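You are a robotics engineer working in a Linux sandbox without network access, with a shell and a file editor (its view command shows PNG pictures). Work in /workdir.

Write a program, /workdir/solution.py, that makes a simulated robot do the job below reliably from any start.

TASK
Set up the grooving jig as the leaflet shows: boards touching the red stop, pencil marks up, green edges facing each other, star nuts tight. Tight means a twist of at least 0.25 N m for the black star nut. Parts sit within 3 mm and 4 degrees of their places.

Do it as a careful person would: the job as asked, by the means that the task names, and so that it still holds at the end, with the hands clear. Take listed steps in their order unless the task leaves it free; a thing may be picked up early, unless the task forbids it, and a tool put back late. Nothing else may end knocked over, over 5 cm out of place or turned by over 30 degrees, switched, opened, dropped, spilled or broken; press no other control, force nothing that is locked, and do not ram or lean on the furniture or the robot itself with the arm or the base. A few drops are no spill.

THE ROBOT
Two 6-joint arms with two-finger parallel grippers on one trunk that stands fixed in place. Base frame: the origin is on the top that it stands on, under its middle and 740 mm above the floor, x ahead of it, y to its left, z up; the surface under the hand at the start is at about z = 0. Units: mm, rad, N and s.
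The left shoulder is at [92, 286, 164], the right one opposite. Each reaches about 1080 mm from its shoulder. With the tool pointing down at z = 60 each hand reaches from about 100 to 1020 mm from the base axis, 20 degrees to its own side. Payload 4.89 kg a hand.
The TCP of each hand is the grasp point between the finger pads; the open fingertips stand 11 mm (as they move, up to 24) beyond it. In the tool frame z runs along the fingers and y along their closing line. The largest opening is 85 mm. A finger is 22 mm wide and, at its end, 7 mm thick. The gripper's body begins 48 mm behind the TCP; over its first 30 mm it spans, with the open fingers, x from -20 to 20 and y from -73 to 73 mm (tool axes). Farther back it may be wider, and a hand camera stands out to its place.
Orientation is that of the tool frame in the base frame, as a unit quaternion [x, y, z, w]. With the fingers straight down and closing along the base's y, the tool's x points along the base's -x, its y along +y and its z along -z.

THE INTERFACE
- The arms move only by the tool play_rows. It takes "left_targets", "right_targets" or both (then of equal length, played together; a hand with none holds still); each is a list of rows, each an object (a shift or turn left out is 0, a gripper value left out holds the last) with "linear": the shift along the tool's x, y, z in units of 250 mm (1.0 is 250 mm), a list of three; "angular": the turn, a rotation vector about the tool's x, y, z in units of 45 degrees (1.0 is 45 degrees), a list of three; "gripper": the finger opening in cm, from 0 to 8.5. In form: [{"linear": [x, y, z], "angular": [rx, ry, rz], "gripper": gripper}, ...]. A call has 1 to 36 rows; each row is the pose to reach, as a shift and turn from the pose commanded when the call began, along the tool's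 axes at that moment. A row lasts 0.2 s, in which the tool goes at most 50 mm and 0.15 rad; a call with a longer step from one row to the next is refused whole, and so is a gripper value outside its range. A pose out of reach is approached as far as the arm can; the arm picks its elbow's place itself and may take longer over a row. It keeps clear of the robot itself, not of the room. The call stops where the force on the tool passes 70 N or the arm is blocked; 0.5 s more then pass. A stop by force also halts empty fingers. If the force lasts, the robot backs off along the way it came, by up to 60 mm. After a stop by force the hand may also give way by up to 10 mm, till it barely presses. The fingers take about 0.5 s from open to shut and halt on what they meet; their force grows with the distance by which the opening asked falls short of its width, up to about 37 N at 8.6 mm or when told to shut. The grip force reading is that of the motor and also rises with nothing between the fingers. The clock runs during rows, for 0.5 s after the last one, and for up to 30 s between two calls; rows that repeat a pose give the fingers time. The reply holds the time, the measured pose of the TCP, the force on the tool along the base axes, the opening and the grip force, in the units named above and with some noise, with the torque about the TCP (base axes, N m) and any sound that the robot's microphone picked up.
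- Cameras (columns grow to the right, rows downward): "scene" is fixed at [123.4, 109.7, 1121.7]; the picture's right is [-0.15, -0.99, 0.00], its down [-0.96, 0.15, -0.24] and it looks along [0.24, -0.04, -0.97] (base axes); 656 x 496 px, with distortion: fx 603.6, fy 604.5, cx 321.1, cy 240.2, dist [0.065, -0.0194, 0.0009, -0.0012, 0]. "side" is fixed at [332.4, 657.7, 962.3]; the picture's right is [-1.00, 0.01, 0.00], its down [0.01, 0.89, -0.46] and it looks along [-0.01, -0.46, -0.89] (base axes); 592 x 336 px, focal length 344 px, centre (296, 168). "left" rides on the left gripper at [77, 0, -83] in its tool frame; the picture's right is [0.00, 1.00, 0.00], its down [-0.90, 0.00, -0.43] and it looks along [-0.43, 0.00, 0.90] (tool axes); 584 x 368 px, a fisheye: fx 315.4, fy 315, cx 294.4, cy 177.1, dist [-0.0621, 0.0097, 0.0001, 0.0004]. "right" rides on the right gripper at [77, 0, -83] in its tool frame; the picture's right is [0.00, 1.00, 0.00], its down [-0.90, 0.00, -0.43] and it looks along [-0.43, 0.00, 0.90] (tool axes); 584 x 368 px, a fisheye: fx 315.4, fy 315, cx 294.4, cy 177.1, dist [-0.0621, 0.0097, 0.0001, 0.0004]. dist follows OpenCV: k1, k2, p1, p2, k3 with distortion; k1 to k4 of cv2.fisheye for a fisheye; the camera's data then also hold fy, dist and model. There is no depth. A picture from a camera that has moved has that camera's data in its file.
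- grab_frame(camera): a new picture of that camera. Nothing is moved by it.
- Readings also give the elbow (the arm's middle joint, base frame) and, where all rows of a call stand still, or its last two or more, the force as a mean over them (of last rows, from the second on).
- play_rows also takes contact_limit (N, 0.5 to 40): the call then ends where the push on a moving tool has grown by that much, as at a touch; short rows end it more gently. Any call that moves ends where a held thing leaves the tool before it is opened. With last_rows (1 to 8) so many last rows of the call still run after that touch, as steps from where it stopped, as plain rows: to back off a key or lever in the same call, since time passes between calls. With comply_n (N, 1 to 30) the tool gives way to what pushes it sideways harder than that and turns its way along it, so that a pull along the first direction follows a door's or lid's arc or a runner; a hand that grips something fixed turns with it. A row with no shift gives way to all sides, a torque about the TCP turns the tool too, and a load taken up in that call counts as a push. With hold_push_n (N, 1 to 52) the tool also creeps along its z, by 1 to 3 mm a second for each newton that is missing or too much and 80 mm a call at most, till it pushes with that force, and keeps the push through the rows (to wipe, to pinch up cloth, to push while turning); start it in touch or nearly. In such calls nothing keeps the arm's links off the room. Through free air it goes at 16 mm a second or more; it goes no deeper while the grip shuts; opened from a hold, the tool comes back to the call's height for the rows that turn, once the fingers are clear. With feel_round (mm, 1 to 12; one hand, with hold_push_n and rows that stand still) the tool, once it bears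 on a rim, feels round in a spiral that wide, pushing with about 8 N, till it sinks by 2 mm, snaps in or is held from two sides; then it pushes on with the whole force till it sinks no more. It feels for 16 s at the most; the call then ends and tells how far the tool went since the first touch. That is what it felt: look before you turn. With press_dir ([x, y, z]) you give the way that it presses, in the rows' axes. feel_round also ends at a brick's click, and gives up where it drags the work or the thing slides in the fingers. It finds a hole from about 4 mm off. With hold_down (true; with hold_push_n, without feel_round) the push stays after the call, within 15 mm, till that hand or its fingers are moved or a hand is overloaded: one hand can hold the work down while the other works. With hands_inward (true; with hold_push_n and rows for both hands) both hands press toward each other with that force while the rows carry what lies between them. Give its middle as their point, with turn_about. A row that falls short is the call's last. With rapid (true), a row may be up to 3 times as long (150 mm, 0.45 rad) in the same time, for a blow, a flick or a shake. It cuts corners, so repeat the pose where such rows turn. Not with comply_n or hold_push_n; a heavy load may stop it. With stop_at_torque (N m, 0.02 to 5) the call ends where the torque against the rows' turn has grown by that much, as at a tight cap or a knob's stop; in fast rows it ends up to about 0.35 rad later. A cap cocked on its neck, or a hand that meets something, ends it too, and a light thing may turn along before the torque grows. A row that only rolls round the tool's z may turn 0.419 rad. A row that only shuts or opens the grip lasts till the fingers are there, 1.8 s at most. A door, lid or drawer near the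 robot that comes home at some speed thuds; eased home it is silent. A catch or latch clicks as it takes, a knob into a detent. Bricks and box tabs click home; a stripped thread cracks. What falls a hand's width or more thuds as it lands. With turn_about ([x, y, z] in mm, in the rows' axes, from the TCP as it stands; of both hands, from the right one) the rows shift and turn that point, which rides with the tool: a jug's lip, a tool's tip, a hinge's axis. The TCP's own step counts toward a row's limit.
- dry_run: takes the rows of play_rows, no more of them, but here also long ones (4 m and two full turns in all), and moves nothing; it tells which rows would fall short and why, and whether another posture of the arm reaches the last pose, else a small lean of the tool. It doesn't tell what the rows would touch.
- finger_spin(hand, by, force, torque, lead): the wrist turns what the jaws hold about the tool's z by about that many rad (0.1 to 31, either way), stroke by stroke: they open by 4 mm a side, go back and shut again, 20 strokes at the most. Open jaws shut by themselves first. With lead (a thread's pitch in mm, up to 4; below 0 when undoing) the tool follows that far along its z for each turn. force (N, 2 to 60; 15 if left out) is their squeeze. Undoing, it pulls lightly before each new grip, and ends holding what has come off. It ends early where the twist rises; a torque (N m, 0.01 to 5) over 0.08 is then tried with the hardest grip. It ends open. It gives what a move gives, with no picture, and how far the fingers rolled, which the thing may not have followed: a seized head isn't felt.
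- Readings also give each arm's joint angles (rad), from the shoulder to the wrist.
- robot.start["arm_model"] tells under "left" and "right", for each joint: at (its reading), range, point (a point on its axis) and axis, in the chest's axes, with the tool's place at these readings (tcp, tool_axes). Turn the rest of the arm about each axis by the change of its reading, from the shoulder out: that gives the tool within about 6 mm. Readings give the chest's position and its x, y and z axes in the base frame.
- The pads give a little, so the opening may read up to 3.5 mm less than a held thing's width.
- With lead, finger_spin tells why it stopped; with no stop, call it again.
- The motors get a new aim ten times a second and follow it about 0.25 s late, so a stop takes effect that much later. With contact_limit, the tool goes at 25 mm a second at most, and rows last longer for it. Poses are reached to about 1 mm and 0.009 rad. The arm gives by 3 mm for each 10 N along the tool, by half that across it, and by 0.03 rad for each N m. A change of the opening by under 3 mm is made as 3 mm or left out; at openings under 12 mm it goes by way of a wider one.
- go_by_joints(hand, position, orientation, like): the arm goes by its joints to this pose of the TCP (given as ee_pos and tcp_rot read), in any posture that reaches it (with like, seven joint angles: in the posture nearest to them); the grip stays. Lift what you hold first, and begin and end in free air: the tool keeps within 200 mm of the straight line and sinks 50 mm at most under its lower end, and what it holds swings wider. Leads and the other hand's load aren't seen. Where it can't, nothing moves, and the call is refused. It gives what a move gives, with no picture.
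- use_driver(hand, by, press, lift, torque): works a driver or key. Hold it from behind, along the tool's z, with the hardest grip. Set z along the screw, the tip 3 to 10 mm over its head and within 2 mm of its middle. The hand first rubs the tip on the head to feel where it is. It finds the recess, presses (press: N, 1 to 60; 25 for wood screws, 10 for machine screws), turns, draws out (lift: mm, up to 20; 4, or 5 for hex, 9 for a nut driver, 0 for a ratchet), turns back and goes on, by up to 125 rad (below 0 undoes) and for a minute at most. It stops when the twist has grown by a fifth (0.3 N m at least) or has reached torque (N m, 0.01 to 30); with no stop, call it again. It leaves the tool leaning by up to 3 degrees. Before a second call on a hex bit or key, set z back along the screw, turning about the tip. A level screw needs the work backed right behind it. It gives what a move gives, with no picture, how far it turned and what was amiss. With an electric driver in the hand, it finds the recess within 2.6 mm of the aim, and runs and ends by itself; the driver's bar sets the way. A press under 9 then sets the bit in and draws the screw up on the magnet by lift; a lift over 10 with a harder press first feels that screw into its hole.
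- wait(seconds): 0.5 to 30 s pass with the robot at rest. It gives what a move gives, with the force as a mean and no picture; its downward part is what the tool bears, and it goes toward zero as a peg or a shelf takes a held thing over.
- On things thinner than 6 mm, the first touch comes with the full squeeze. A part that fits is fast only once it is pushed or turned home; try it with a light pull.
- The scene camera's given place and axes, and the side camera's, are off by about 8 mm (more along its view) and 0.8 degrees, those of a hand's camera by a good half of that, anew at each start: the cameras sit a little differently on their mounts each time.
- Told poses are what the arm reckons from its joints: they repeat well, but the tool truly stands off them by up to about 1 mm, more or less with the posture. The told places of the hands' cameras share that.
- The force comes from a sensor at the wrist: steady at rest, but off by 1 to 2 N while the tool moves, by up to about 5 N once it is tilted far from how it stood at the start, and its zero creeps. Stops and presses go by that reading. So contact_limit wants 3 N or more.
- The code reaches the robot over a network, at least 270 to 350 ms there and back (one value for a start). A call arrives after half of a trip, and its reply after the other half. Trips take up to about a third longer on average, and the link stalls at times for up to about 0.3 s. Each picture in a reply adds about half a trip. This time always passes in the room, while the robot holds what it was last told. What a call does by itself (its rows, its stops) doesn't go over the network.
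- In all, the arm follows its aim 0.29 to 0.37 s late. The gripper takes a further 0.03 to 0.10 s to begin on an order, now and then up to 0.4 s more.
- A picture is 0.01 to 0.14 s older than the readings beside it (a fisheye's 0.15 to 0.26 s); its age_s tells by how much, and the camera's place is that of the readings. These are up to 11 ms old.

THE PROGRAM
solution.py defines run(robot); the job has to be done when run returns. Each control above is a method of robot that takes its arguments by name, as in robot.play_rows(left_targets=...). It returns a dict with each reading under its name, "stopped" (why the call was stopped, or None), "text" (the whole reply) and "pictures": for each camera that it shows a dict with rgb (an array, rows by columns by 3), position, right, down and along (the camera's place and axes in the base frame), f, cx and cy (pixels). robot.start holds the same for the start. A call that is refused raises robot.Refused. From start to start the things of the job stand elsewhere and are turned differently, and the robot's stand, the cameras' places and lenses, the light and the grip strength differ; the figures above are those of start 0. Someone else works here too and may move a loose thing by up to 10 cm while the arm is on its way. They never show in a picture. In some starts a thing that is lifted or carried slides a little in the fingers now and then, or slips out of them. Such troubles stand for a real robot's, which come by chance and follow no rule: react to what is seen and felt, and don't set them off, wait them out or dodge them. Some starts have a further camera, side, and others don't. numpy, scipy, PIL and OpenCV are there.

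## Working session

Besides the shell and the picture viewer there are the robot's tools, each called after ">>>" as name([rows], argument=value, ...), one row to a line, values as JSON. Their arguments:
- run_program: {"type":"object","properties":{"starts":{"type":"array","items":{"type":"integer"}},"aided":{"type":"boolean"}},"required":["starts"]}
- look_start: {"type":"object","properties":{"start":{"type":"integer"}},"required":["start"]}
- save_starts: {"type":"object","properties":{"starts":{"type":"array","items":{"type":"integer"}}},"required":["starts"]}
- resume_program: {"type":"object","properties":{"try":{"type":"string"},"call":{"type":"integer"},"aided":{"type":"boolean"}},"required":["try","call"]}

Start 0 reads:
time_s: 0.0
left_ee_pos: [620.2, 417.3, 320.0]
left_tcp_rot: [0.0, 1.0, 0.0, 0.0]
left_force: [0.0, 0.0, 0.0]
left_ft_torque: [0.0, 0.0, 0.0]
left_finger_gap: 85.1
left_grip_force: 0.0
left_joint angles: [-0.237, 0.124, 0.0, 1.506, 1.63, 1.571, -0.236]
left_elbow: [113.1, 426.1, 586.0]
right_ee_pos: [602.8, -68.2, 272.0]
right_tcp_rot: [0.0, 1.0, 0.0, -0.001]
right_force: [0.0, 0.0, 0.0]
right_ft_torque: [0.0, 0.0, 0.0]
right_finger_gap: 85.1
right_grip_force: 0.1
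right_joint angles: [0.367, 0.347, 0.0, 1.351, 1.696, 1.571, 0.367]
right_elbow: [192.1, -361.9, 564.0]
chest position: [-0.0, -0.0, 164.1]
chest axes: [[1.0, -0.0002, 0.0], [0.0002, 1.0, 0.0], [0.0, 0.0, 1.0]]
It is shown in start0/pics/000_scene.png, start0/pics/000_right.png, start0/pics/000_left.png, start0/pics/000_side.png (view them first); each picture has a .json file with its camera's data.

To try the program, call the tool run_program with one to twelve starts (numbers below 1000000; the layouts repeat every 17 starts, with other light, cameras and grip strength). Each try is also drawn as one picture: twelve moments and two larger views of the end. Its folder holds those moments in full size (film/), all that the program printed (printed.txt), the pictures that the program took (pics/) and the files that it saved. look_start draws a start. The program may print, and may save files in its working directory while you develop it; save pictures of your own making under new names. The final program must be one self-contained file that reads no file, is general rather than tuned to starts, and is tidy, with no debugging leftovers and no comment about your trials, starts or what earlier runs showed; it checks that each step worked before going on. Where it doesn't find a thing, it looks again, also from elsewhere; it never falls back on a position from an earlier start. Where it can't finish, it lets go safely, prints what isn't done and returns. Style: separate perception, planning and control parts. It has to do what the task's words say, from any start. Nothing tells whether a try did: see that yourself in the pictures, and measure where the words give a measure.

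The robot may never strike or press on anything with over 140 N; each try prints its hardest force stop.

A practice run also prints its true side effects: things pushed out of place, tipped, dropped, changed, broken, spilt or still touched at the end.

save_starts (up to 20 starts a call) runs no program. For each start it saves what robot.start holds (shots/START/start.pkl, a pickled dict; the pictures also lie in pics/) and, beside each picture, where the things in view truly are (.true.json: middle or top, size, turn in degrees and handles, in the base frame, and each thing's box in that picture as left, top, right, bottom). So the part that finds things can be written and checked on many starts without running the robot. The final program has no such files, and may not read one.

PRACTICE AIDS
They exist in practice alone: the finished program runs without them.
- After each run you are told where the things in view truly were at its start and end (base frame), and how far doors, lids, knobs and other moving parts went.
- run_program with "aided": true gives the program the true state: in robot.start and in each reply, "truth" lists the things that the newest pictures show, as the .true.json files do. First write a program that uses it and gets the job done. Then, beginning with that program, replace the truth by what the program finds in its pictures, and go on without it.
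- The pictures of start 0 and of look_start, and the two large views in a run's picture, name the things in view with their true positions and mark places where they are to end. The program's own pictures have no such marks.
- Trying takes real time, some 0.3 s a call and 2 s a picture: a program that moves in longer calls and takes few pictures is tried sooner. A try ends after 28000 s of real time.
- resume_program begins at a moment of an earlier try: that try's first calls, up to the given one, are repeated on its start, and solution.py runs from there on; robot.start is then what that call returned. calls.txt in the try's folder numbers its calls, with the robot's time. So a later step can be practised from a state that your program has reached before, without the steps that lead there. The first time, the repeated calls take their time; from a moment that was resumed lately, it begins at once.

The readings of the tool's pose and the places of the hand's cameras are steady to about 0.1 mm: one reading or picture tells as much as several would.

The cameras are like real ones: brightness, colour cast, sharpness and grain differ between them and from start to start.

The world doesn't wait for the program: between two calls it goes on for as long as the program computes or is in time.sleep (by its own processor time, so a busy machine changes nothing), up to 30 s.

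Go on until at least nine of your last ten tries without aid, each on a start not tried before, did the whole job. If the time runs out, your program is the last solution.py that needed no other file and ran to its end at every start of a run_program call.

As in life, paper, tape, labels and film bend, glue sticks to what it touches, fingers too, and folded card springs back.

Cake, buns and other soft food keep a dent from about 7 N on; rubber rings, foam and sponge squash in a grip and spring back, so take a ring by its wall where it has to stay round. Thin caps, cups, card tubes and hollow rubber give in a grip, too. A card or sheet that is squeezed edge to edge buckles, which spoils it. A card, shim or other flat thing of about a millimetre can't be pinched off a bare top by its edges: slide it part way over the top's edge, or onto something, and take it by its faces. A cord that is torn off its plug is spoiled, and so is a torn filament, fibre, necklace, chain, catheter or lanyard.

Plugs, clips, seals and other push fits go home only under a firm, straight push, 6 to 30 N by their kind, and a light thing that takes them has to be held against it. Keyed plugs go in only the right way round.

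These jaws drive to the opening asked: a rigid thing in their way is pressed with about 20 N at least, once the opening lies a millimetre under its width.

```bash
cd /workdir; ls -laR . | head -50; cat start0/pics/*.json
```

```text
.:
total 16
drwxr-xr-x  4 agent agent 4096 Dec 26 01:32 .
drwxr-xr-x 22 root  root  4096 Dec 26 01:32 ..
drwxr-xr-x  2 agent agent 4096 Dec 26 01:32 pics
drwxr-xr-x  3 agent agent 4096 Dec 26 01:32 start0

./pics:
total 8
drwxr-xr-x 2 agent agent 4096 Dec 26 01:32 .
drwxr-xr-x 4 agent agent 4096 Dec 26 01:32 ..

./start0:
total 12
drwxr-xr-x 3 agent agent 4096 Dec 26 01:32 .
drwxr-xr-x 4 agent agent 4096 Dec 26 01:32 ..
drwxr-xr-x 2 agent agent 4096 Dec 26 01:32 pics

./start0/pics:
total 1388
drwxr-xr-x 2 agent agent   4096 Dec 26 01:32 .
drwxr-xr-x 3 agent agent   4096 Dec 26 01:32 ..
-rw-r--r-- 1 agent agent    270 Jan  1  1970 000_left.json
-rw-r--r-- 1 agent agent 301513 Jan  1  1970 000_left.png
-rw-r--r-- 1 agent agent    270 Jan  1  1970 000_right.json
-rw-r--r-- 1 agent agent 315620 Jan  1  1970 000_right.png
-rw-r--r-- 1 agent agent    274 Jan  1  1970 000_scene.json
-rw-r--r-- 1 agent agent 520423 Jan  1  1970 000_scene.png
-rw-r--r-- 1 agent agent    194 Jan  1  1970 000_side.json
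-rw-r--r-- 1 agent agent 248730 Jan  1  1970 000_side.png
{"position": [543.4, 417.3, 403.6], "right": [0.0014, 1.0, -0.0009], "down": [0.9033, -0.0009, 0.4291], "along": [0.4291, -0.0014, -0.9033], "f": 315.4, "cx": 294.4, "cy": 177.1, "fy": 315.0, "dist": [-0.0621, 0.0097, 0.0001, 0.0004], "model": "fisheye", "age_s": 0.205}{"position": [526.0, -67.9, 355.4], "right": [0.0018, 1.0, -0.0006], "down": [0.9034, -0.0013, 0.4288], "along": [0.4288, -0.0013, -0.9034], "f": 315.4, "cx": 294.4, "cy": 177.1, "fy": 315.0, "dist": [-0.0621, 0.0097, 0.0001, 0.0004], "model": "fisheye", "age_s": 0.183}{"position": [123.4, 109.7, 1121.7], "right": [-0.1497, -0.9887, 0.0], "down": [-0.9603, 0.1454, -0.2381], "along": [0.2355, -0.0357, -0.9712], "f": 603.6, "cx": 321.1, "cy": 240.2, "fy": 604.5, "dist": [0.065, -0.0194, 0.0009, -0.0012, 0], "model": "radial", "age_s": 0.09}{"position": [332.4, 657.7, 962.3], "right": [-0.9999, 0.015, 0.0], "down": [0.0134, 0.8895, -0.4568], "along": [-0.0069, -0.4568, -0.8896], "f": 344.2, "cx": 296.0, "cy": 168.0, "age_s": 0.073}
```

View /workdir/start0/pics/000_scene.png

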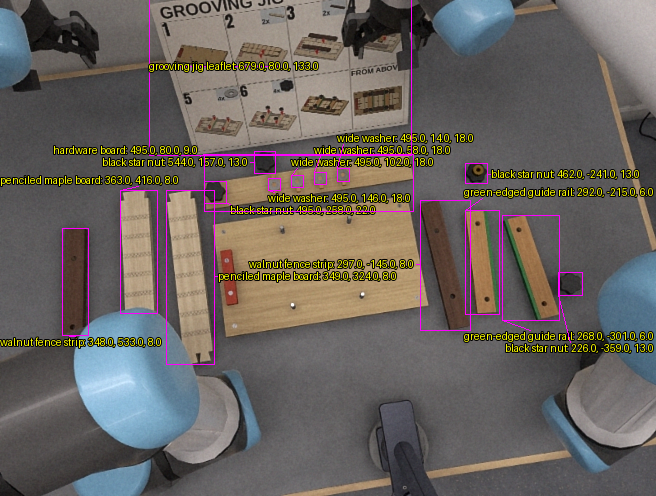

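View /workdir/start0/pics/000_right.png

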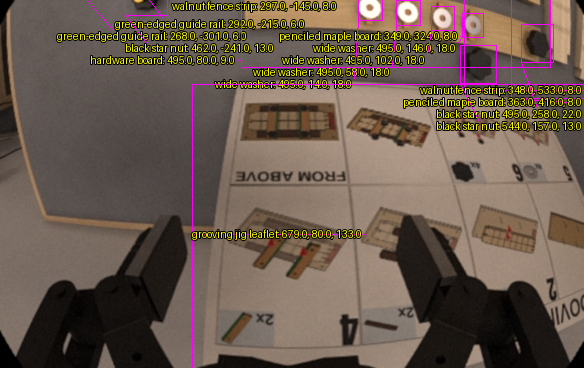

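View /workdir/start0/pics/000_left.png

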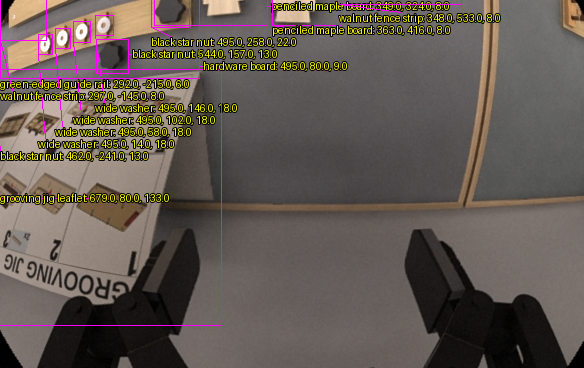

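View /workdir/start0/pics/000_side.png

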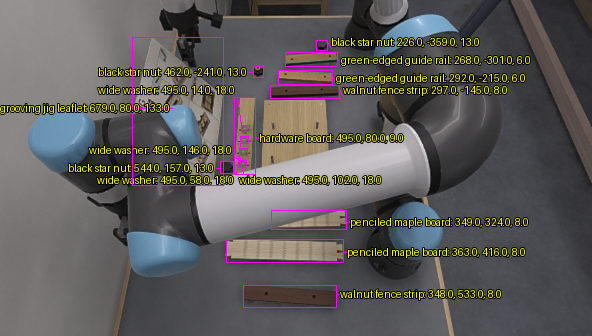

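>>> save_starts(starts=[0,1,2,3,4,5,6,7,8,9,10,11,12,13,14,15,16])

```text
shots/0: start.pkl, pics/000_scene.true.json, pics/000_right.true.json, pics/000_left.true.json, pics/000_side.true.json
shots/1: start.pkl, pics/000_scene.true.json, pics/000_right.true.json, pics/000_left.true.json, pics/000_side.true.json
shots/2: start.pkl, pics/000_scene.true.json, pics/000_right.true.json, pics/000_left.true.json, pics/000_side.true.json
shots/3: start.pkl, pics/000_scene.true.json, pics/000_right.true.json, pics/000_left.true.json, pics/000_side.true.json
shots/4: start.pkl, pics/000_scene.true.json, pics/000_right.true.json, pics/000_left.true.json, pics/000_side.true.json
shots/5: start.pkl, pics/000_scene.true.json, pics/000_right.true.json, pics/000_left.true.json, pics/000_side.true.json
shots/6: start.pkl, pics/000_scene.true.json, pics/000_right.true.json, pics/000_left.true.json, pics/000_side.true.json
shots/7: start.pkl, pics/000_scene.true.json, pics/000_right.true.json, pics/000_left.true.json, pics/000_side.true.json
shots/8: start.pkl, pics/000_scene.true.json, pics/000_right.true.json, pics/000_left.true.json, pics/000_side.true.json
shots/9: start.pkl, pics/000_scene.true.json, pics/000_right.true.json, pics/000_left.true.json, pics/000_side.true.json
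shots/10: start.pkl, pics/000_scene.true.json, pics/000_right.true.json, pics/000_left.true.json, pics/000_side.true.json
shots/11: start.pkl, pics/000_scene.true.json, pics/000_right.true.json, pics/000_left.true.json, pics/000_side.true.json
shots/12: start.pkl, pics/000_scene.true.json, pics/000_right.true.json, pics/000_left.true.json, pics/000_side.true.json
shots/13: start.pkl, pics/000_scene.true.json, pics/000_right.true.json, pics/000_left.true.json, pics/000_side.true.json
shots/14: start.pkl, pics/000_scene.true.json, pics/000_right.true.json, pics/000_left.true.json, pics/000_side.true.json
shots/15: start.pkl, pics/000_scene.true.json, pics/000_right.true.json, pics/000_left.true.json, pics/000_side.true.json
shots/16: start.pkl, pics/000_scene.true.json, pics/000_right.true.json, pics/000_left.true.json, pics/000_side.true.json
```

```bash
cd /workdir; ls -R shots | head -40; cat shots/0/*/*scene*.true.json; nproc; free -g; python3 -c "import cv2, scipy, numpy; print(cv2.__version__, scipy.__version__, numpy.__version__)"; python3 --version; pip list 2>/dev/null
```

```text
shots:
0
1
10
11
12
13
14
15
16
2
3
4
5
6
7
8
9

shots/0:
pics
start.pkl

shots/0/pics:
000_left.json
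000_left.png
000_left.true.json
000_right.json
000_right.png
000_right.true.json
000_scene.json
000_scene.png
000_scene.true.json
000_side.json
000_side.png
000_side.true.json

shots/1:
pics
start.pkl
{"time_s": 0.0, "things": [{"name": "penciled maple board", "centre": [349.0, 324.0, 8.0], "size": [320.0, 52.0, 16.0], "yaw": 0.0, "tilt": 0, "foot_top_z": [0.0, 16.0], "box": [166, 190, 214, 364]}, {"name": "walnut fence strip", "centre": [348.0, 533.0, 8.0], "size": [240.0, 36.0, 16.0], "yaw": -5.0, "tilt": 0, "foot_top_z": [0.0, 16.0], "box": [62, 228, 88, 335]}, {"name": "green-edged guide rail", "centre": [292.0, -215.0, 6.0], "size": [40.0, 192.0, 12.0], "yaw": 85.0, "tilt": 0, "foot_top_z": [0.0, 12.0], "box": [465, 210, 499, 314]}, {"name": "penciled maple board", "centre": [363.0, 416.0, 8.0], "size": [320.0, 52.0, 16.0], "yaw": -2.0, "tilt": 0, "foot_top_z": [0.0, 16.0], "box": [120, 190, 157, 313]}, {"name": "walnut fence strip", "centre": [297.0, -145.0, 8.0], "size": [240.0, 36.0, 16.0], "yaw": 2.0, "tilt": 0, "foot_top_z": [0.0, 16.0], "box": [420, 200, 470, 330]}, {"name": "green-edged guide rail", "centre": [268.0, -301.0, 6.0], "size": [40.0, 192.0, 12.0], "yaw": -84.0, "tilt": 0, "foot_top_z": [0.0, 12.0], "box": [502, 215, 559, 320]}, {"name": "wide washer", "centre": [495.0, 146.0, 18.0], "size": [24.0, 24.0, 2.0], "yaw": -90.0, "tilt": 0, "foot_top_z": [17.0, 19.0], "box": [268, 178, 280, 190]}, {"name": "wide washer", "centre": [495.0, 102.0, 18.0], "size": [24.0, 24.0, 2.0], "yaw": -90.0, "tilt": 0, "foot_top_z": [17.0, 19.0], "box": [291, 175, 303, 187]}, {"name": "wide washer", "centre": [495.0, 58.0, 18.0], "size": [24.0, 24.0, 2.0], "yaw": -90.0, "tilt": 0, "foot_top_z": [17.0, 19.0], "box": [314, 172, 326, 184]}, {"name": "wide washer", "centre":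 [495.0, 14.0, 18.0], "size": [24.0, 24.0, 2.0], "yaw": -90.0, "tilt": 0, "foot_top_z": [17.0, 19.0], "box": [337, 168, 349, 181]}, {"name": "black star nut", "centre": [495.0, 258.0, 22.0], "size": [39.0, 39.0, 25.0], "yaw": -90.0, "tilt": 0, "foot_top_z": [9.0, 34.0], "box": [204, 181, 226, 203]}, {"name": "black star nut", "centre": [544.0, 157.0, 13.0], "size": [39.0, 39.0, 25.0], "yaw": -175.0, "tilt": 0, "foot_top_z": [0.0, 25.0], "box": [254, 151, 275, 173]}, {"name": "black star nut", "centre": [226.0, -359.0, 13.0], "size": [39.0, 39.0, 25.0], "yaw": 172.0, "tilt": 0, "foot_top_z": [0.0, 25.0], "box": [558, 272, 582, 295]}, {"name": "black star nut", "centre": [462.0, -241.0, 13.0], "size": [39.0, 39.0, 25.0], "yaw": 145.0, "tilt": 180, "foot_top_z": [0.0, 25.0], "box": [465, 163, 487, 183]}, {"name": "grooving jig leaflet", "centre": [679.0, 80.0, 133.0], "size": [420.0, 193.0, 265.0], "yaw": -90.0, "tilt": 0, "foot_top_z": [0.0, 265.0], "box": [149, -18, 411, 155]}, {"name": "hardware board", "centre": [495.0, 80.0, 9.0], "size": [400.0, 52.0, 17.0], "yaw": -90.0, "tilt": 0, "foot_top_z": [0.0, 17.0], "box": [204, 154, 413, 211]}]}2
               total        used        free      shared  buff/cache   available
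Mem:               3           0           3           0           0           3
Swap:              0           0           0
4.12.0 1.16.1 2.3.5
Python 3.13.15
```

```bash
cd /workdir; cat > mont.py <<'E'
import sys, cv2, numpy as np
def mont(files, out, cols=3, scale=1.0):
    ims=[cv2.imread(f) if isinstance(f,str) else f for f in files]
    ims=[cv2.resize(i,None,fx=scale,fy=scale,interpolation=cv2.INTER_CUBIC if scale>1 else cv2.INTER_AREA) for i in ims]
    h=max(i.shape[0] for i in ims); w=max(i.shape[1] for i in ims)
    rows=(len(ims)+cols-1)//cols
    M=np.zeros((rows*h,cols*w,3),np.uint8)
    for k,i in enumerate(ims):
        M[k//cols*h:k//cols*h+i.shape[0],k%cols*w:k%cols*w+i.shape[1]]=i
    cv2.imwrite(out,M)
if __name__=="__main__":
    mont(sys.argv[4:],sys.argv[1],int(sys.argv[2]),float(sys.argv[3]))
E
mkdir -p v; python3 mont.py v/m1.png 3 1 shots/{0,1,2,3,4,5}/pics/000_scene.png;python3 mont.py v/m2.png 3 1 shots/{6,7,8,9,10,11}/pics/000_scene.png; python3 mont.py v/m3.png 3 1 shots/{12,13,14,15,16}/pics/000_scene.png
python3 -c "
import pickle
s=pickle.load(open('shots/0/start.pkl','rb'))
for k,v in s.items():
    if k=='pictures': print({c:{a:(b if a!='rgb' else b.shape) for a,b in p.items()} for c,p in v.items()})
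    else: print(k,repr(v))
"
```

```text
stopped None
text 'time_s: 0.0\nleft_ee_pos: [620.2, 417.3, 320.0]\nleft_tcp_rot: [0.0, 1.0, 0.0, 0.0]\nleft_force: [0.0, 0.0, 0.0]\nleft_ft_torque: [0.0, 0.0, 0.0]\nleft_finger_gap: 85.1\nleft_grip_force: 0.0\nleft_joint angles: [-0.237, 0.124, 0.0, 1.506, 1.63, 1.571, -0.236]\nleft_elbow: [113.1, 426.1, 586.0]\nright_ee_pos: [602.8, -68.2, 272.0]\nright_tcp_rot: [0.0, 1.0, 0.0, -0.001]\nright_force: [0.0, 0.0, 0.0]\nright_ft_torque: [0.0, 0.0, 0.0]\nright_finger_gap: 85.1\nright_grip_force: 0.1\nright_joint angles: [0.367, 0.347, 0.0, 1.351, 1.696, 1.571, 0.367]\nright_elbow: [192.1, -361.9, 564.0]\nchest position: [-0.0, -0.0, 164.1]\nchest axes: [[1.0, -0.0002, 0.0], [0.0002, 1.0, 0.0], [0.0, 0.0, 1.0]]'
time_s 0.0
left_ee_pos [620.2, 417.3, 320.0]
left_tcp_rot [0.0, 1.0, 0.0, 0.0]
left_force [0.0, 0.0, 0.0]
left_ft_torque [0.0, 0.0, 0.0]
left_finger_gap 85.1
left_grip_force 0.0
left_joint angles [-0.237, 0.124, 0.0, 1.506, 1.63, 1.571, -0.236]
left_elbow [113.1, 426.1, 586.0]
right_ee_pos [602.8, -68.2, 272.0]
right_tcp_rot [0.0, 1.0, 0.0, -0.001]
right_force [0.0, 0.0, 0.0]
right_ft_torque [0.0, 0.0, 0.0]
right_finger_gap 85.1
right_grip_force 0.1
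right_joint angles [0.367, 0.347, 0.0, 1.351, 1.696, 1.571, 0.367]
right_elbow [192.1, -361.9, 564.0]
chest position [-0.0, -0.0, 164.1]
chest axes [[1.0, -0.0002, 0.0], [0.0002, 1.0, 0.0], [0.0, 0.0, 1.0]]
{'scene': {'position': array([ 123.4,  109.7, 1121.7]), 'right': array([-0.1497, -0.9887,  0.    ]), 'down': array([-0.9603,  0.1454, -0.2381]), 'along': array([ 0.2355, -0.0357, -0.9712]), 'f': 603.6, 'cx': 321.1, 'cy': 240.2, 'fy': 604.5, 'dist': array([ 0.065 , -0.0194,  0.0009, -0.0012,  0.    ]), 'model': 'radial', 'age_s': 0.09, 'rgb': (496, 656, 3)}, 'right': {'position': array([526. , -67.9, 355.4]), 'right': array([ 1.8e-03,  1.0e+00, -6.0e-04]), 'down': array([ 0.9034, -0.0013,  0.4288]), 'along': array([ 0.4288, -0.0013, -0.9034]), 'f': 315.4, 'cx': 294.4, 'cy': 177.1, 'fy': 315.0, 'dist': array([-0.0621,  0.0097,  0.0001,  0.0004]), 'model': 'fisheye', 'age_s': 0.183, 'rgb': (368, 584, 3)}, 'left': {'position': array([543.4, 417.3, 403.6]), 'right': array([ 1.4e-03,  1.0e+00, -9.0e-04]), 'down': array([ 9.033e-01, -9.000e-04,  4.291e-01]), 'along': array([ 0.4291, -0.0014, -0.9033]), 'f': 315.4, 'cx': 294.4, 'cy': 177.1, 'fy': 315.0, 'dist': array([-0.0621,  0.0097,  0.0001,  0.0004]), 'model': 'fisheye', 'age_s': 0.205, 'rgb': (368, 584, 3)}, 'side': {'position': array([332.4, 657.7, 962.3]), 'right': array([-0.9999,  0.015 ,  0.    ]), 'down': array([ 0.0134,  0.8895, -0.4568]), 'along': array([-0.0069, -0.4568, -0.8896]), 'f': 344.2, 'cx': 296.0, 'cy': 168.0, 'age_s': 0.073, 'rgb': (336, 592, 3)}}
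arm_model {'left': {'at': [-0.23719, 0.12427, 0.0, 1.50674, 1.63031, 1.57045, -0.23632], 'range': [[-2.96706, 2.96706], [-1.65806, 1.95477], [0.0, 0.0], [0.03491, 2.86234], [-1.15192, 4.76475], [-2.96706, 2.96706], [-3.05433, 3.05433]], 'point': [[60.0, 420.0, 0.0], [92.4, 285.9, 0.0], [92.4, 285.9, 0.0], [112.8, 425.6, 421.8], [493.2, 517.5, 398.2], [523.0, 394.1, 398.2], [620.2, 417.5, 298.2]], 'axis': [[0.0, 0.0, -1.0], [-0.235, 0.972, 0.0], [0.0, 0.0, 0.0], [-0.235, 0.972, 0.0], [0.235, -0.972, 0.0], [0.972, 0.235, -0.0006], [0.0005, 0.0004, 1.0]], 'slides': [False, False, False, False, False, False, False], 'tcp': [620.1, 417.5, 156.1], 'tool_axes': [[-1.0, -0.0008, 0.0005], [-0.0008, 1.0, -0.0004], [-0.0005, -0.0004, -1.0]]}, 'right': {'at': [0.36652, 0.34662, 0.0, 1.35141, 1.69698, 1.57027, 0.36652], 'range': [[-2.96706, 2.96706], [-1.65806, 1.95477], [0.0, 0.0], [0.03491, 2.86234], [-1.15192, 4.76475], [-2.96706, 2.96706], [-3.05433, 3.05433]], 'point': [[60.0, -420.0, 0.0], [10.5, -291.2, 0.0], [10.5, -291.2, 0.0], [192.3, -361.7, 399.8], [555.3, -222.4, 350.1], [509.8, -103.8, 350.1], [603.0, -67.9, 250.0]], 'axis': [[0.0, 0.0, 1.0], [-0.3584, 0.9336, 0.0], [0.0, 0.0, 0.0], [-0.3584, 0.9336, 0.0], [0.3584, -0.9336, 0.0], [-0.9336, -0.3584, 0.0009], [-0.001, 0.0001, -1.0]], 'slides': [False, False, False, False, False, False, False], 'tcp': [602.9, -67.9, 107.9], 'tool_axes': [[-1.0, -0.0001, 0.001], [-0.0001, 1.0, 0.0001], [-0.001, 0.0001, -1.0]]}}
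```

View /workdir/v/m1.png

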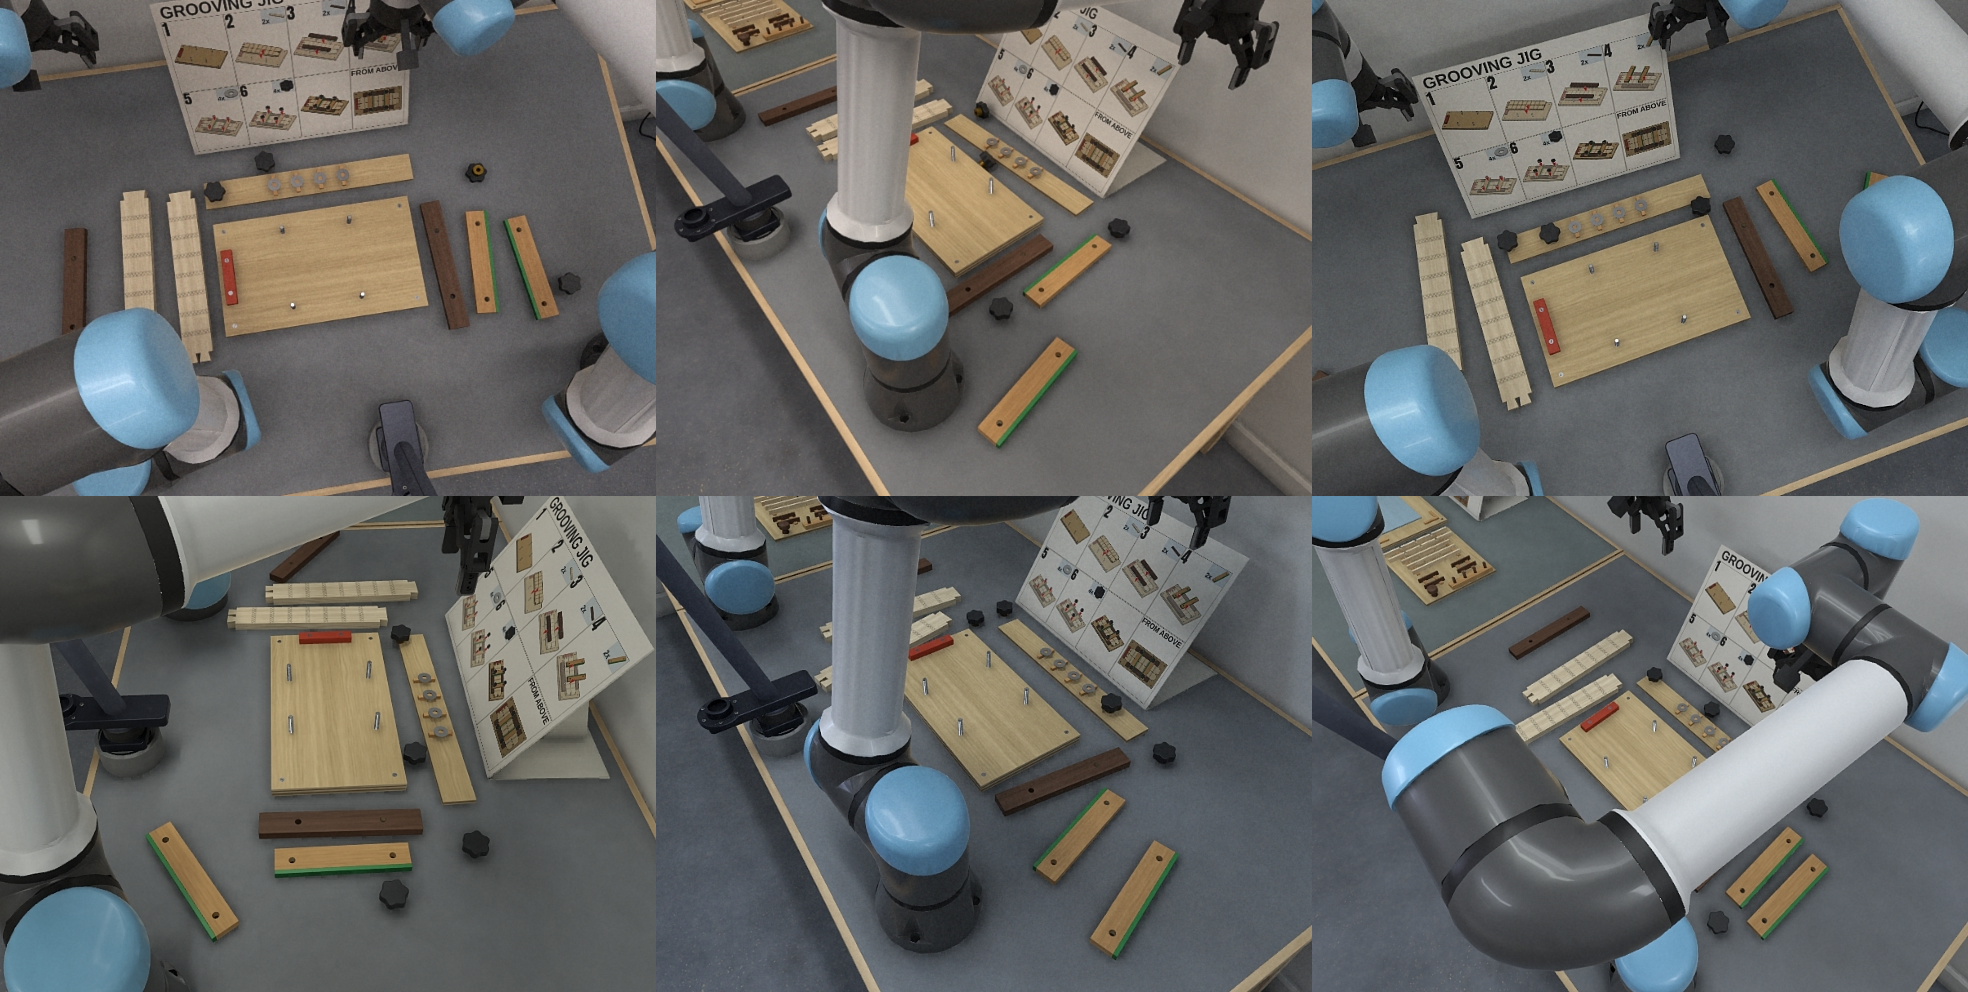

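View /workdir/v/m2.png

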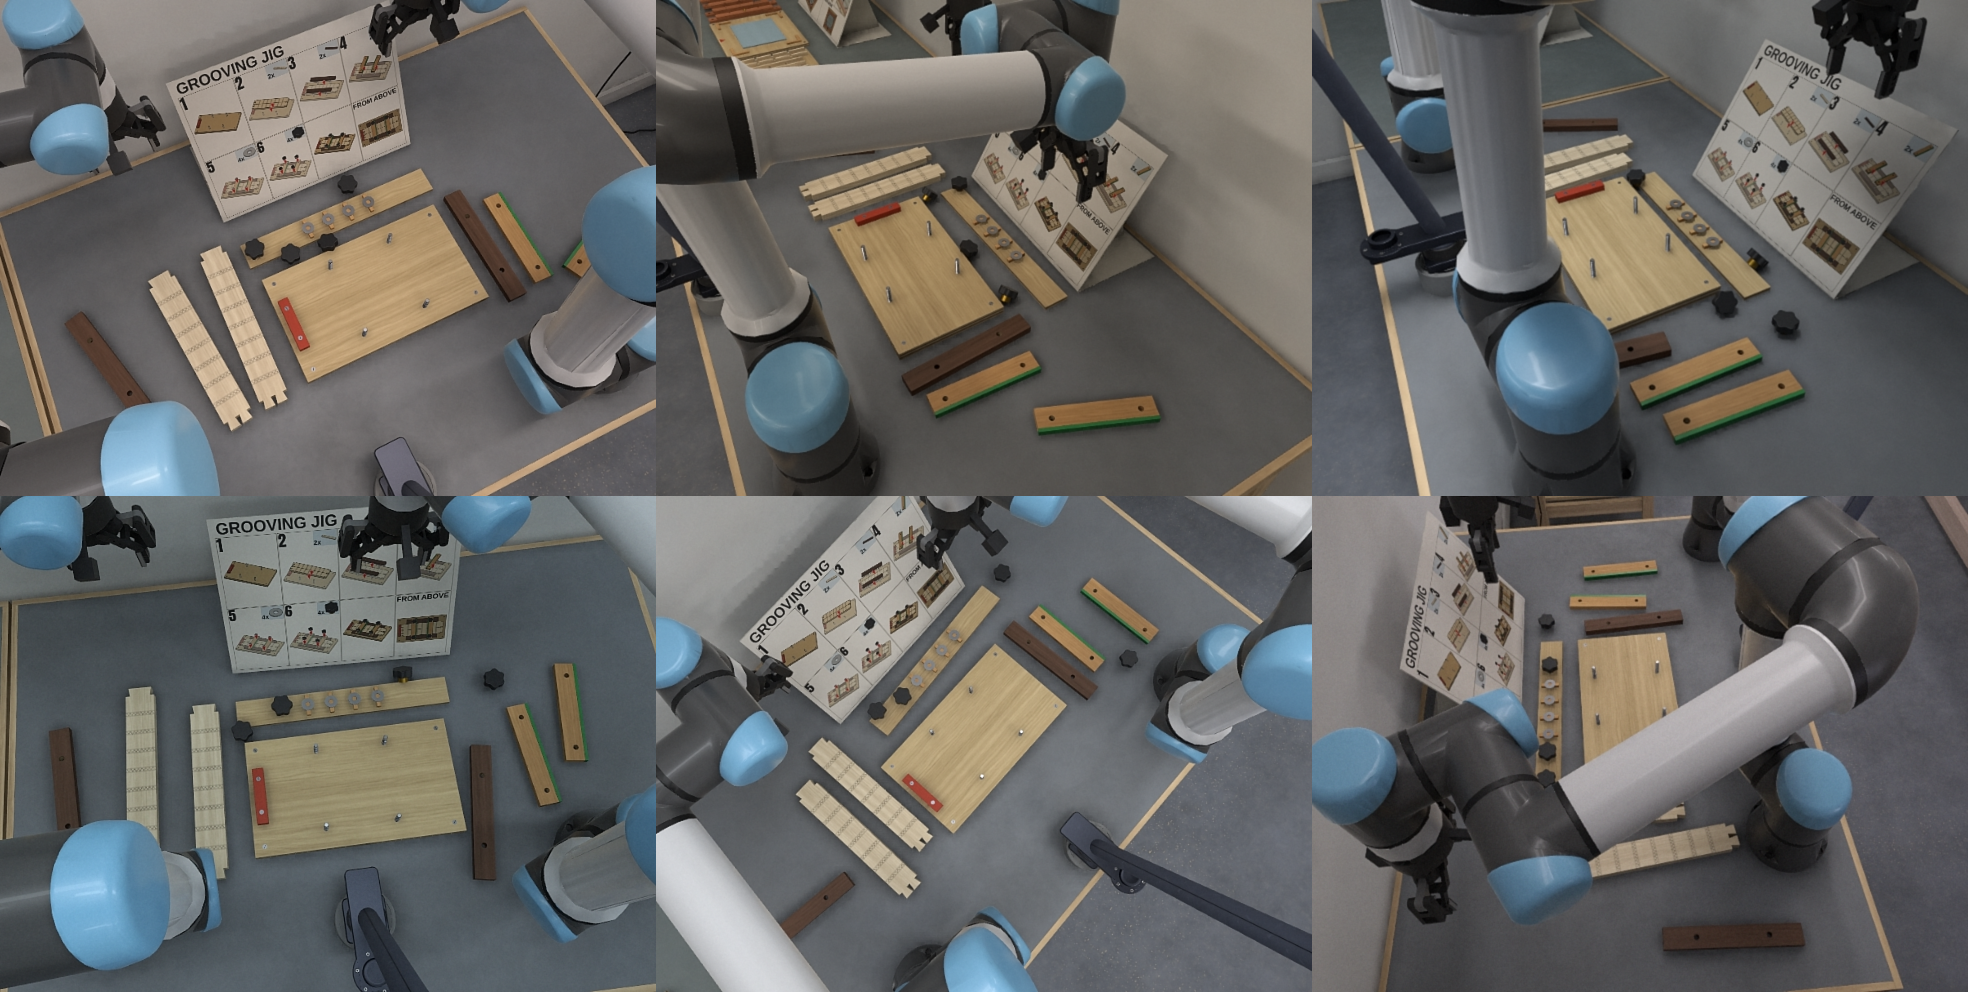

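View /workdir/v/m3.png

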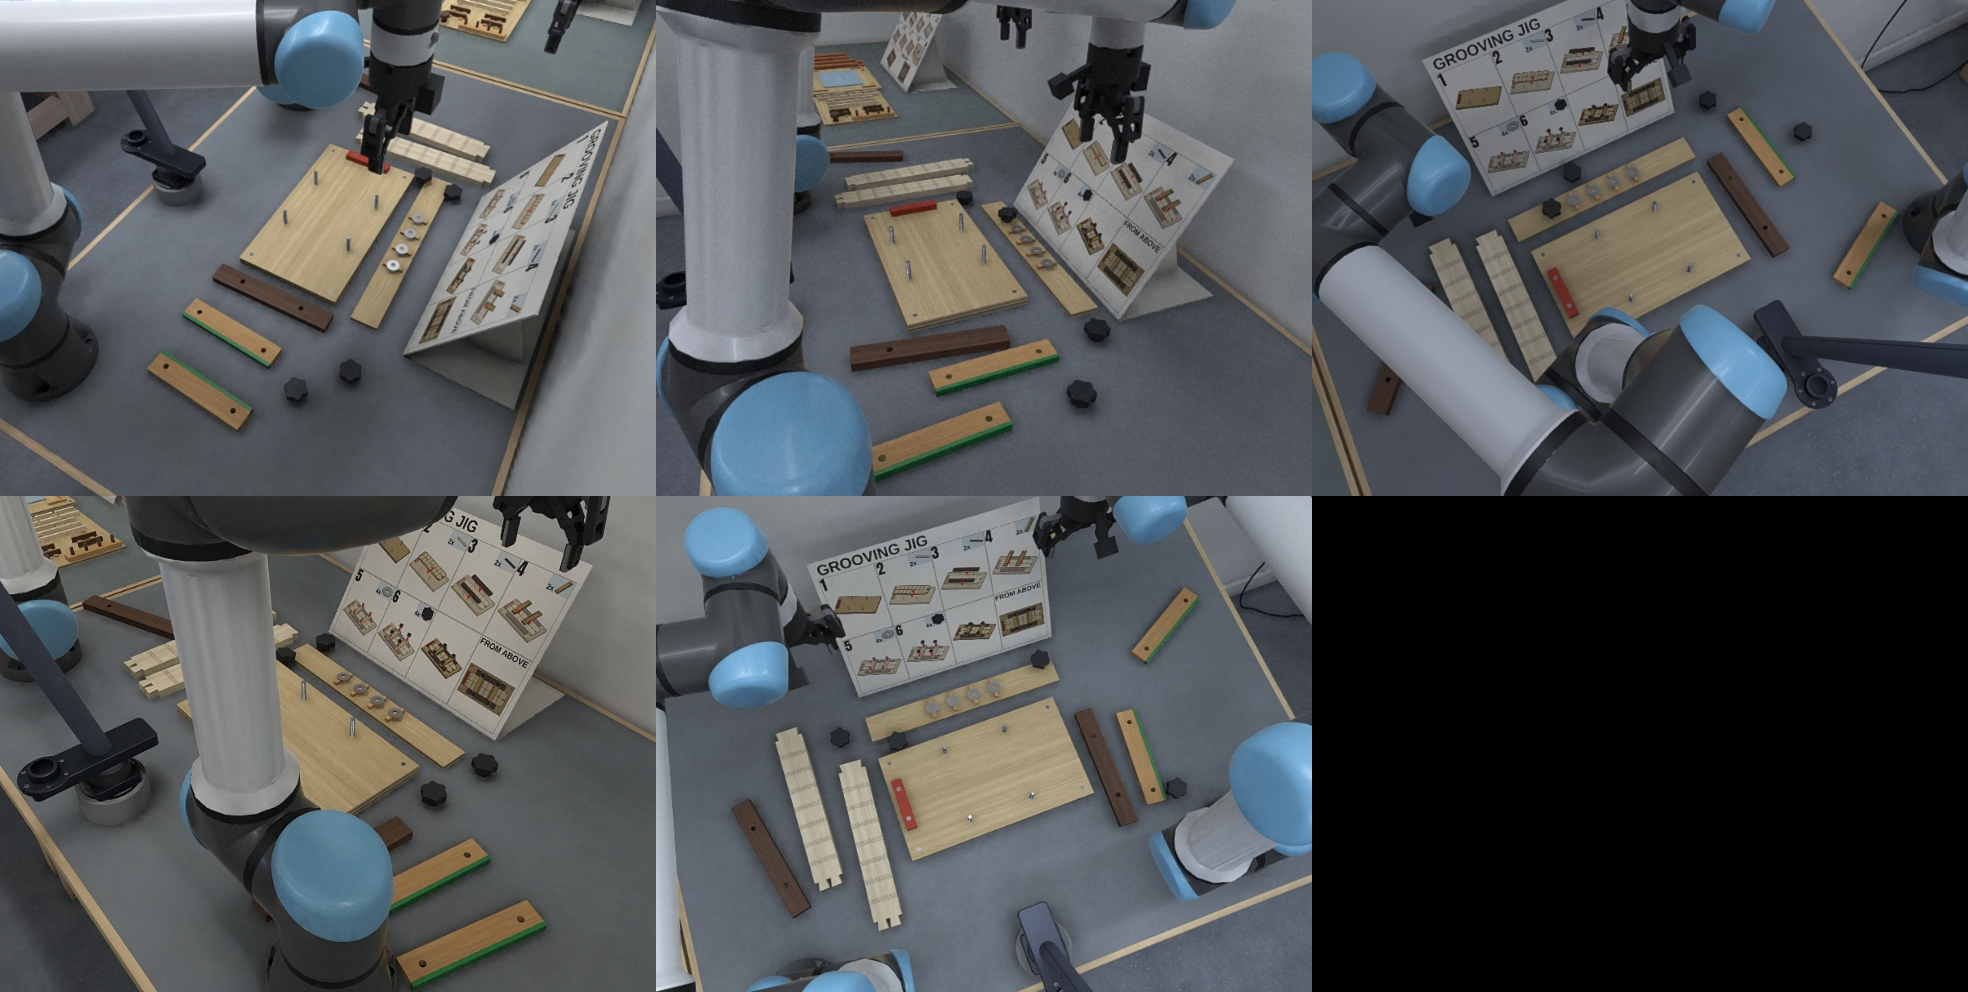

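```bash
cd /workdir; cat > truth.py <<'E'
import json,glob,pickle,numpy as np
def truth(s):
    T=[]
    for f in sorted(glob.glob(f'/workdir/shots/{s}/pics/*.true.json')):
        for t in json.load(open(f))['things']:
            if not any(t['name']==u['name'] and t.get('centre')==u.get('centre') for u in T): T.append(t)
    return sorted(T,key=lambda t:(t['name'],t['centre'][1]))
if __name__=="__main__":
  for s in range(17):
    st=pickle.load(open(f'shots/{s}/start.pkl','rb'))
    print('==',s,st['left_ee_pos'],st['right_ee_pos'],list(st['pictures']),st['arm_model']['left']['point'][0],st['arm_model']['right']['point'][0],st['chest position'])
    d={}
    for t in truth(s):
        d.setdefault(t['name'],[]).append('(%d,%d,%d y%d%s)'%(*t['centre'],t['yaw'],' T%d'%t['tilt'] if t['tilt'] else ''))
    for k,v in d.items(): print('  ',k.split()[-1],' '.join(v if k!='wide washer' else [v[0],v[-1],str(len(v))]))
E
python3 truth.py
```

```text
== 0 [620.2, 417.3, 320.0] [602.8, -68.2, 272.0] ['scene', 'right', 'left', 'side'] [60.0, 420.0, 0.0] [60.0, -420.0, 0.0] [-0.0, -0.0, 164.1]
   nut (226,-359,13 y172) (462,-241,13 y145 T180) (544,157,13 y-175) (495,258,22 y-90)
   rail (268,-301,6 y-84) (292,-215,6 y85)
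   leaflet (679,80,133 y-90)
   board (495,80,9 y-90)
   board (349,324,8 y0) (363,416,8 y-2)
   strip (297,-145,8 y2) (348,533,8 y-5)
   washer (495,14,18 y-90) (495,146,18 y-90) 4
== 1 [549.8, 108.3, 338.8] [653.7, -408.0, 294.3] ['scene', 'right', 'left', 'side'] [60.0, 420.0, 0.0] [60.0, -420.0, 0.0] [0.0, -0.0, 163.9]
   nut (239,-408,13 y90) (525,-406,13 y-177) (456,-99,15 y34 T49) (554,44,19 y87 T90)
   rail (186,-538,6 y101) (391,-412,6 y-85)
   leaflet (672,-117,133 y-91)
   board (508,-125,9 y-86)
   board (358,136,8 y-5) (371,223,8 y0)
   strip (284,-341,8 y0) (269,339,8 y-3)
   washer (513,-191,18 y-86) (504,-59,18 y-86) 4
== 2 [653.9, 284.5, 292.3] [657.5, -232.1, 264.6] ['scene', 'right', 'left', 'side'] [60.0, 420.0, 0.0] [60.0, -420.0, 0.0] [-0.0, -0.1, 164.0]
   nut (561,-284,13 y69) (453,-192,15 y169 T14) (495,94,22 y-90) (507,172,22 y169)
   rail (327,-486,6 y-125) (366,-343,6 y99)
   leaflet (671,12,133 y-92)
   board (495,-20,9 y-90)
   board (375,235,8 y0) (455,321,8 y-7)
   strip (330,-258,8 y1) (292,477,8 y42)
   washer (495,-86,18 y-90) (495,46,18 y-90) 4
== 3 [457.5, 391.9, 277.9] [474.5, -11.5, 344.0] ['scene', 'right', 'left', 'side'] [60.0, 420.0, 0.0] [60.0, -420.0, 0.0] [-0.2, 0.0, 164.0]
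   nut (388,-282,13 y-173) (515,-212,13 y-166) (457,-40,13 y136) (476,253,22 y14)
   rail (113,-235,6 y34) (325,-220,6 y90)
   leaflet (670,120,133 y-92)
   board (505,70,9 y-88)
   board (300,336,8 y-2) (375,419,8 y0)
   strip (327,-161,8 y-1) (307,573,8 y-125)
   washer (507,4,18 y-88) (503,136,18 y-88) 4
== 4 [626.8, 248.1, 271.2] [633.2, -232.1, 311.8] ['scene', 'right', 'left', 'side'] [60.0, 420.0, 0.0] [60.0, -420.0, 0.0] [-0.0, -0.0, 164.0]
   nut (526,-411,13 y-15) (527,-276,22 y-8) (542,90,13 y-6) (468,95,13 y-108)
   rail (308,-576,6 y109) (309,-453,6 y-74)
   leaflet (681,-100,133 y-90)
   board (525,-150,9 y-90)
   board (262,113,8 y9) (329,218,8 y-4)
   strip (352,-359,8 y-8) (379,354,8 y1)
   washer (525,-216,18 y-90) (524,-84,18 y-90) 4
== 5 [547.2, 124.0, 350.7] [462.6, -317.7, 343.9] ['scene', 'right', 'left', 'side'] [60.0, 420.0, 0.0] [60.0, -420.0, 0.0] [0.1, 0.1, 164.0]
   nut (202,-440,13 y89) (519,-421,13 y63) (542,-105,13 y171) (510,58,22 y1)
   rail (340,-493,6 y90) (351,-429,6 y92)
   leaflet (679,-120,133 y-90)
   board (495,-120,9 y-90)
   board (280,132,8 y-5) (400,216,8 y0)
   strip (335,-356,8 y1) (416,362,8 y0)
   washer (495,-186,18 y-90) (495,-54,18 y-90) 4
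== 6 [605.4, 193.5, 308.1] [609.5, -300.7, 309.1] ['scene', 'right', 'left', 'side'] [60.0, 420.0, 0.0] [60.0, -420.0, 0.0] [-0.0, 0.0, 164.2]
   nut (548,-166,13 y-174) (448,-76,15 y7 T19) (460,-1,13 y-24) (495,58,22 y-90)
   rail (243,-557,6 y-155) (308,-416,6 y89)
   leaflet (679,-120,133 y-90)
   board (495,-120,9 y-90)
   board (375,135,8 y0) (370,222,8 y7)
   strip (322,-349,8 y1) (403,376,8 y16)
   washer (495,-186,18 y-90) (495,-54,18 y-90) 4
== 7 [612.4, 155.0, 260.1] [524.6, -321.9, 292.1] ['scene', 'right', 'left', 'side'] [60.0, 420.0, 0.0] [60.0, -420.0, 0.0] [-0.0, 0.0, 163.9]
   nut (457,-276,15 y58 T46) (450,-135,15 y-175 T25) (532,55,22 y-55) (457,65,15 y-68 T47)
   rail (452,-551,6 y67) (328,-415,6 y86)
   leaflet (679,-120,133 y-90)
   board (523,-133,9 y-88)
   board (370,143,8 y0) (373,222,8 y1)
   strip (333,-350,8 y3) (316,362,8 y158)
   washer (525,-199,18 y-88) (520,-67,18 y-88) 4
== 8 [591.2, 261.6, 326.7] [580.3, -247.7, 327.6] ['scene', 'right', 'left', 'side'] [60.0, 420.0, 0.0] [60.0, -420.0, 0.0] [0.1, -0.1, 163.9]
   nut (427,-361,13 y-41) (369,-280,15 y-15 T48) (474,-223,15 y126 T49) (404,94,21 y30 T5)
   rail (281,-439,6 y85) (266,-370,6 y88)
   leaflet (627,-136,133 y-89)
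   board (434,-83,9 y-90)
   board (272,179,8 y4) (311,261,8 y1)
   strip (134,-286,8 y170) (374,404,8 y-26)
   washer (435,-149,18 y-90) (434,-17,18 y-90) 4
== 9 [513.6, 305.8, 351.1] [467.0, -86.8, 349.3] ['scene', 'right', 'left', 'side'] [60.0, 420.0, 0.0] [60.0, -420.0, 0.0] [-0.1, -0.1, 163.9]
   nut (400,-308,13 y-10) (432,-140,15 y57 T49) (395,94,22 y-90) (358,172,13 y13)
   rail (321,-438,6 y82) (250,-351,6 y95)
   leaflet (570,-33,133 y-92)
   board (395,-20,9 y-90)
   board (260,242,8 y-1) (309,358,8 y-1)
   strip (158,-237,8 y-10) (286,492,8 y5)
   washer (395,-86,18 y-90) (395,46,18 y-90) 4
== 10 [570.9, 214.2, 343.8] [527.8, -190.7, 355.3] ['scene', 'right', 'left', 'side'] [60.0, 420.0, 0.0] [60.0, -420.0, 0.0] [0.3, -0.0, 164.0]
   nut (191,-370,13 y-153) (532,-335,13 y85) (504,26,22 y-86) (523,86,22 y-7)
   rail (278,-447,6 y-89) (325,-320,6 y90)
   leaflet (669,-48,133 y-89)
   board (511,-88,9 y-86)
   board (414,225,8 y1) (369,309,8 y0)
   strip (320,-256,8 y2) (343,499,8 y82)
   washer (516,-154,18 y-86) (507,-22,18 y-86) 4
== 11 [599.4, 527.2, 293.8] [560.0, -34.4, 320.7] ['scene', 'right', 'left', 'side'] [60.0, 420.0, 0.0] [60.0, -420.0, 0.0] [-0.1, -0.1, 164.0]
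   nut (508,-167,13 y-10) (501,-23,22 y-92) (510,204,22 y-92) (513,268,22 y-92)
   rail (313,-337,6 y-89) (353,-226,6 y84)
   leaflet (663,-54,133 y-91)
   board (506,90,9 y-92)
   board (406,347,8 y0) (314,433,8 y6)
   strip (296,-150,8 y2) (198,596,8 y-4)
   washer (503,24,18 y-92) (508,156,18 y-92) 4
== 12 [600.6, 459.7, 292.5] [474.6, -17.6, 345.6] ['scene', 'right', 'left', 'side'] [60.0, 420.0, 0.0] [60.0, -420.0, 0.0] [-0.0, 0.0, 163.9]
   nut (458,-276,13 y13) (520,-206,13 y-65) (526,259,13 y-82) (454,269,21 y-124 T4)
   rail (315,-347,6 y-94) (300,-236,6 y87)
   leaflet (679,80,133 y-90)
   board (492,92,9 y-88)
   board (425,342,8 y1) (388,421,8 y-2)
   strip (324,-141,8 y1) (211,526,8 y-8)
   washer (494,26,18 y-88) (490,158,18 y-88) 4
== 13 [647.7, 465.9, 304.2] [555.2, -79.6, 264.3] ['scene', 'right', 'left', 'side'] [60.0, 420.0, 0.0] [60.0, -420.0, 0.0] [0.0, -0.0, 163.8]
   nut (411,-318,13 y83) (500,-214,13 y84) (509,155,22 y-89) (456,275,13 y-162)
   rail (209,-311,6 y93) (325,-220,6 y90)
   leaflet (650,14,133 y-90)
   board (510,41,9 y-89)
   board (342,366,8 y0) (379,453,8 y-178)
   strip (248,-151,8 y-9) (272,601,8 y-17)
   washer (510,-25,18 y-89) (509,107,18 y-89) 4
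== 14 [432.0, 425.4, 299.9] [474.7, 15.8, 279.3] ['scene', 'right', 'left', 'side'] [60.0, 420.0, 0.0] [60.0, -420.0, 0.0] [-0.1, -0.1, 164.1]
   nut (362,-288,13 y149) (519,-152,13 y154) (499,176,13 y91) (444,247,22 y-90)
   rail (99,-266,6 y27) (378,-199,6 y94)
   leaflet (629,130,133 y-90)
   board (444,133,9 y-90)
   board (299,386,8 y-1) (325,469,8 y0)
   strip (280,-106,8 y3) (330,602,8 y-41)
   washer (444,67,18 y-90) (444,199,18 y-90) 4
== 15 [524.2, 200.5, 364.6] [535.0, -273.9, 335.5] ['scene', 'right', 'left', 'side'] [60.0, 420.0, 0.0] [60.0, -420.0, 0.0] [0.2, 0.1, 164.0]
   nut (463,-313,13 y-118) (358,-305,13 y-128) (493,102,13 y-3) (402,113,15 y-84 T14)
   rail (220,-498,6 y75) (243,-396,6 y80)
   leaflet (629,-70,133 y-90)
   board (445,-70,9 y-90)
   board (316,192,8 y-3) (325,269,8 y0)
   strip (167,-305,8 y-6) (259,428,8 y-69)
   washer (445,-136,18 y-90) (445,-4,18 y-90) 4
== 16 [520.8, 207.6, 356.9] [587.3, -265.3, 302.2] ['scene', 'right', 'left', 'side'] [60.0, 420.0, 0.0] [60.0, -420.0, 0.0] [-0.2, 0.1, 164.0]
   nut (178,-352,13 y32) (516,-205,22 y-66) (455,123,13 y-60) (502,226,13 y-137)
   rail (502,-486,6 y30) (262,-318,6 y84)
   leaflet (665,-46,133 y-92)
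   board (496,-30,9 y-91)
   board (288,234,8 y-4) (394,323,8 y-1)
   strip (268,-244,8 y-2) (327,415,8 y-167)
   washer (495,-96,18 y-91) (498,36,18 y-91) 4
```

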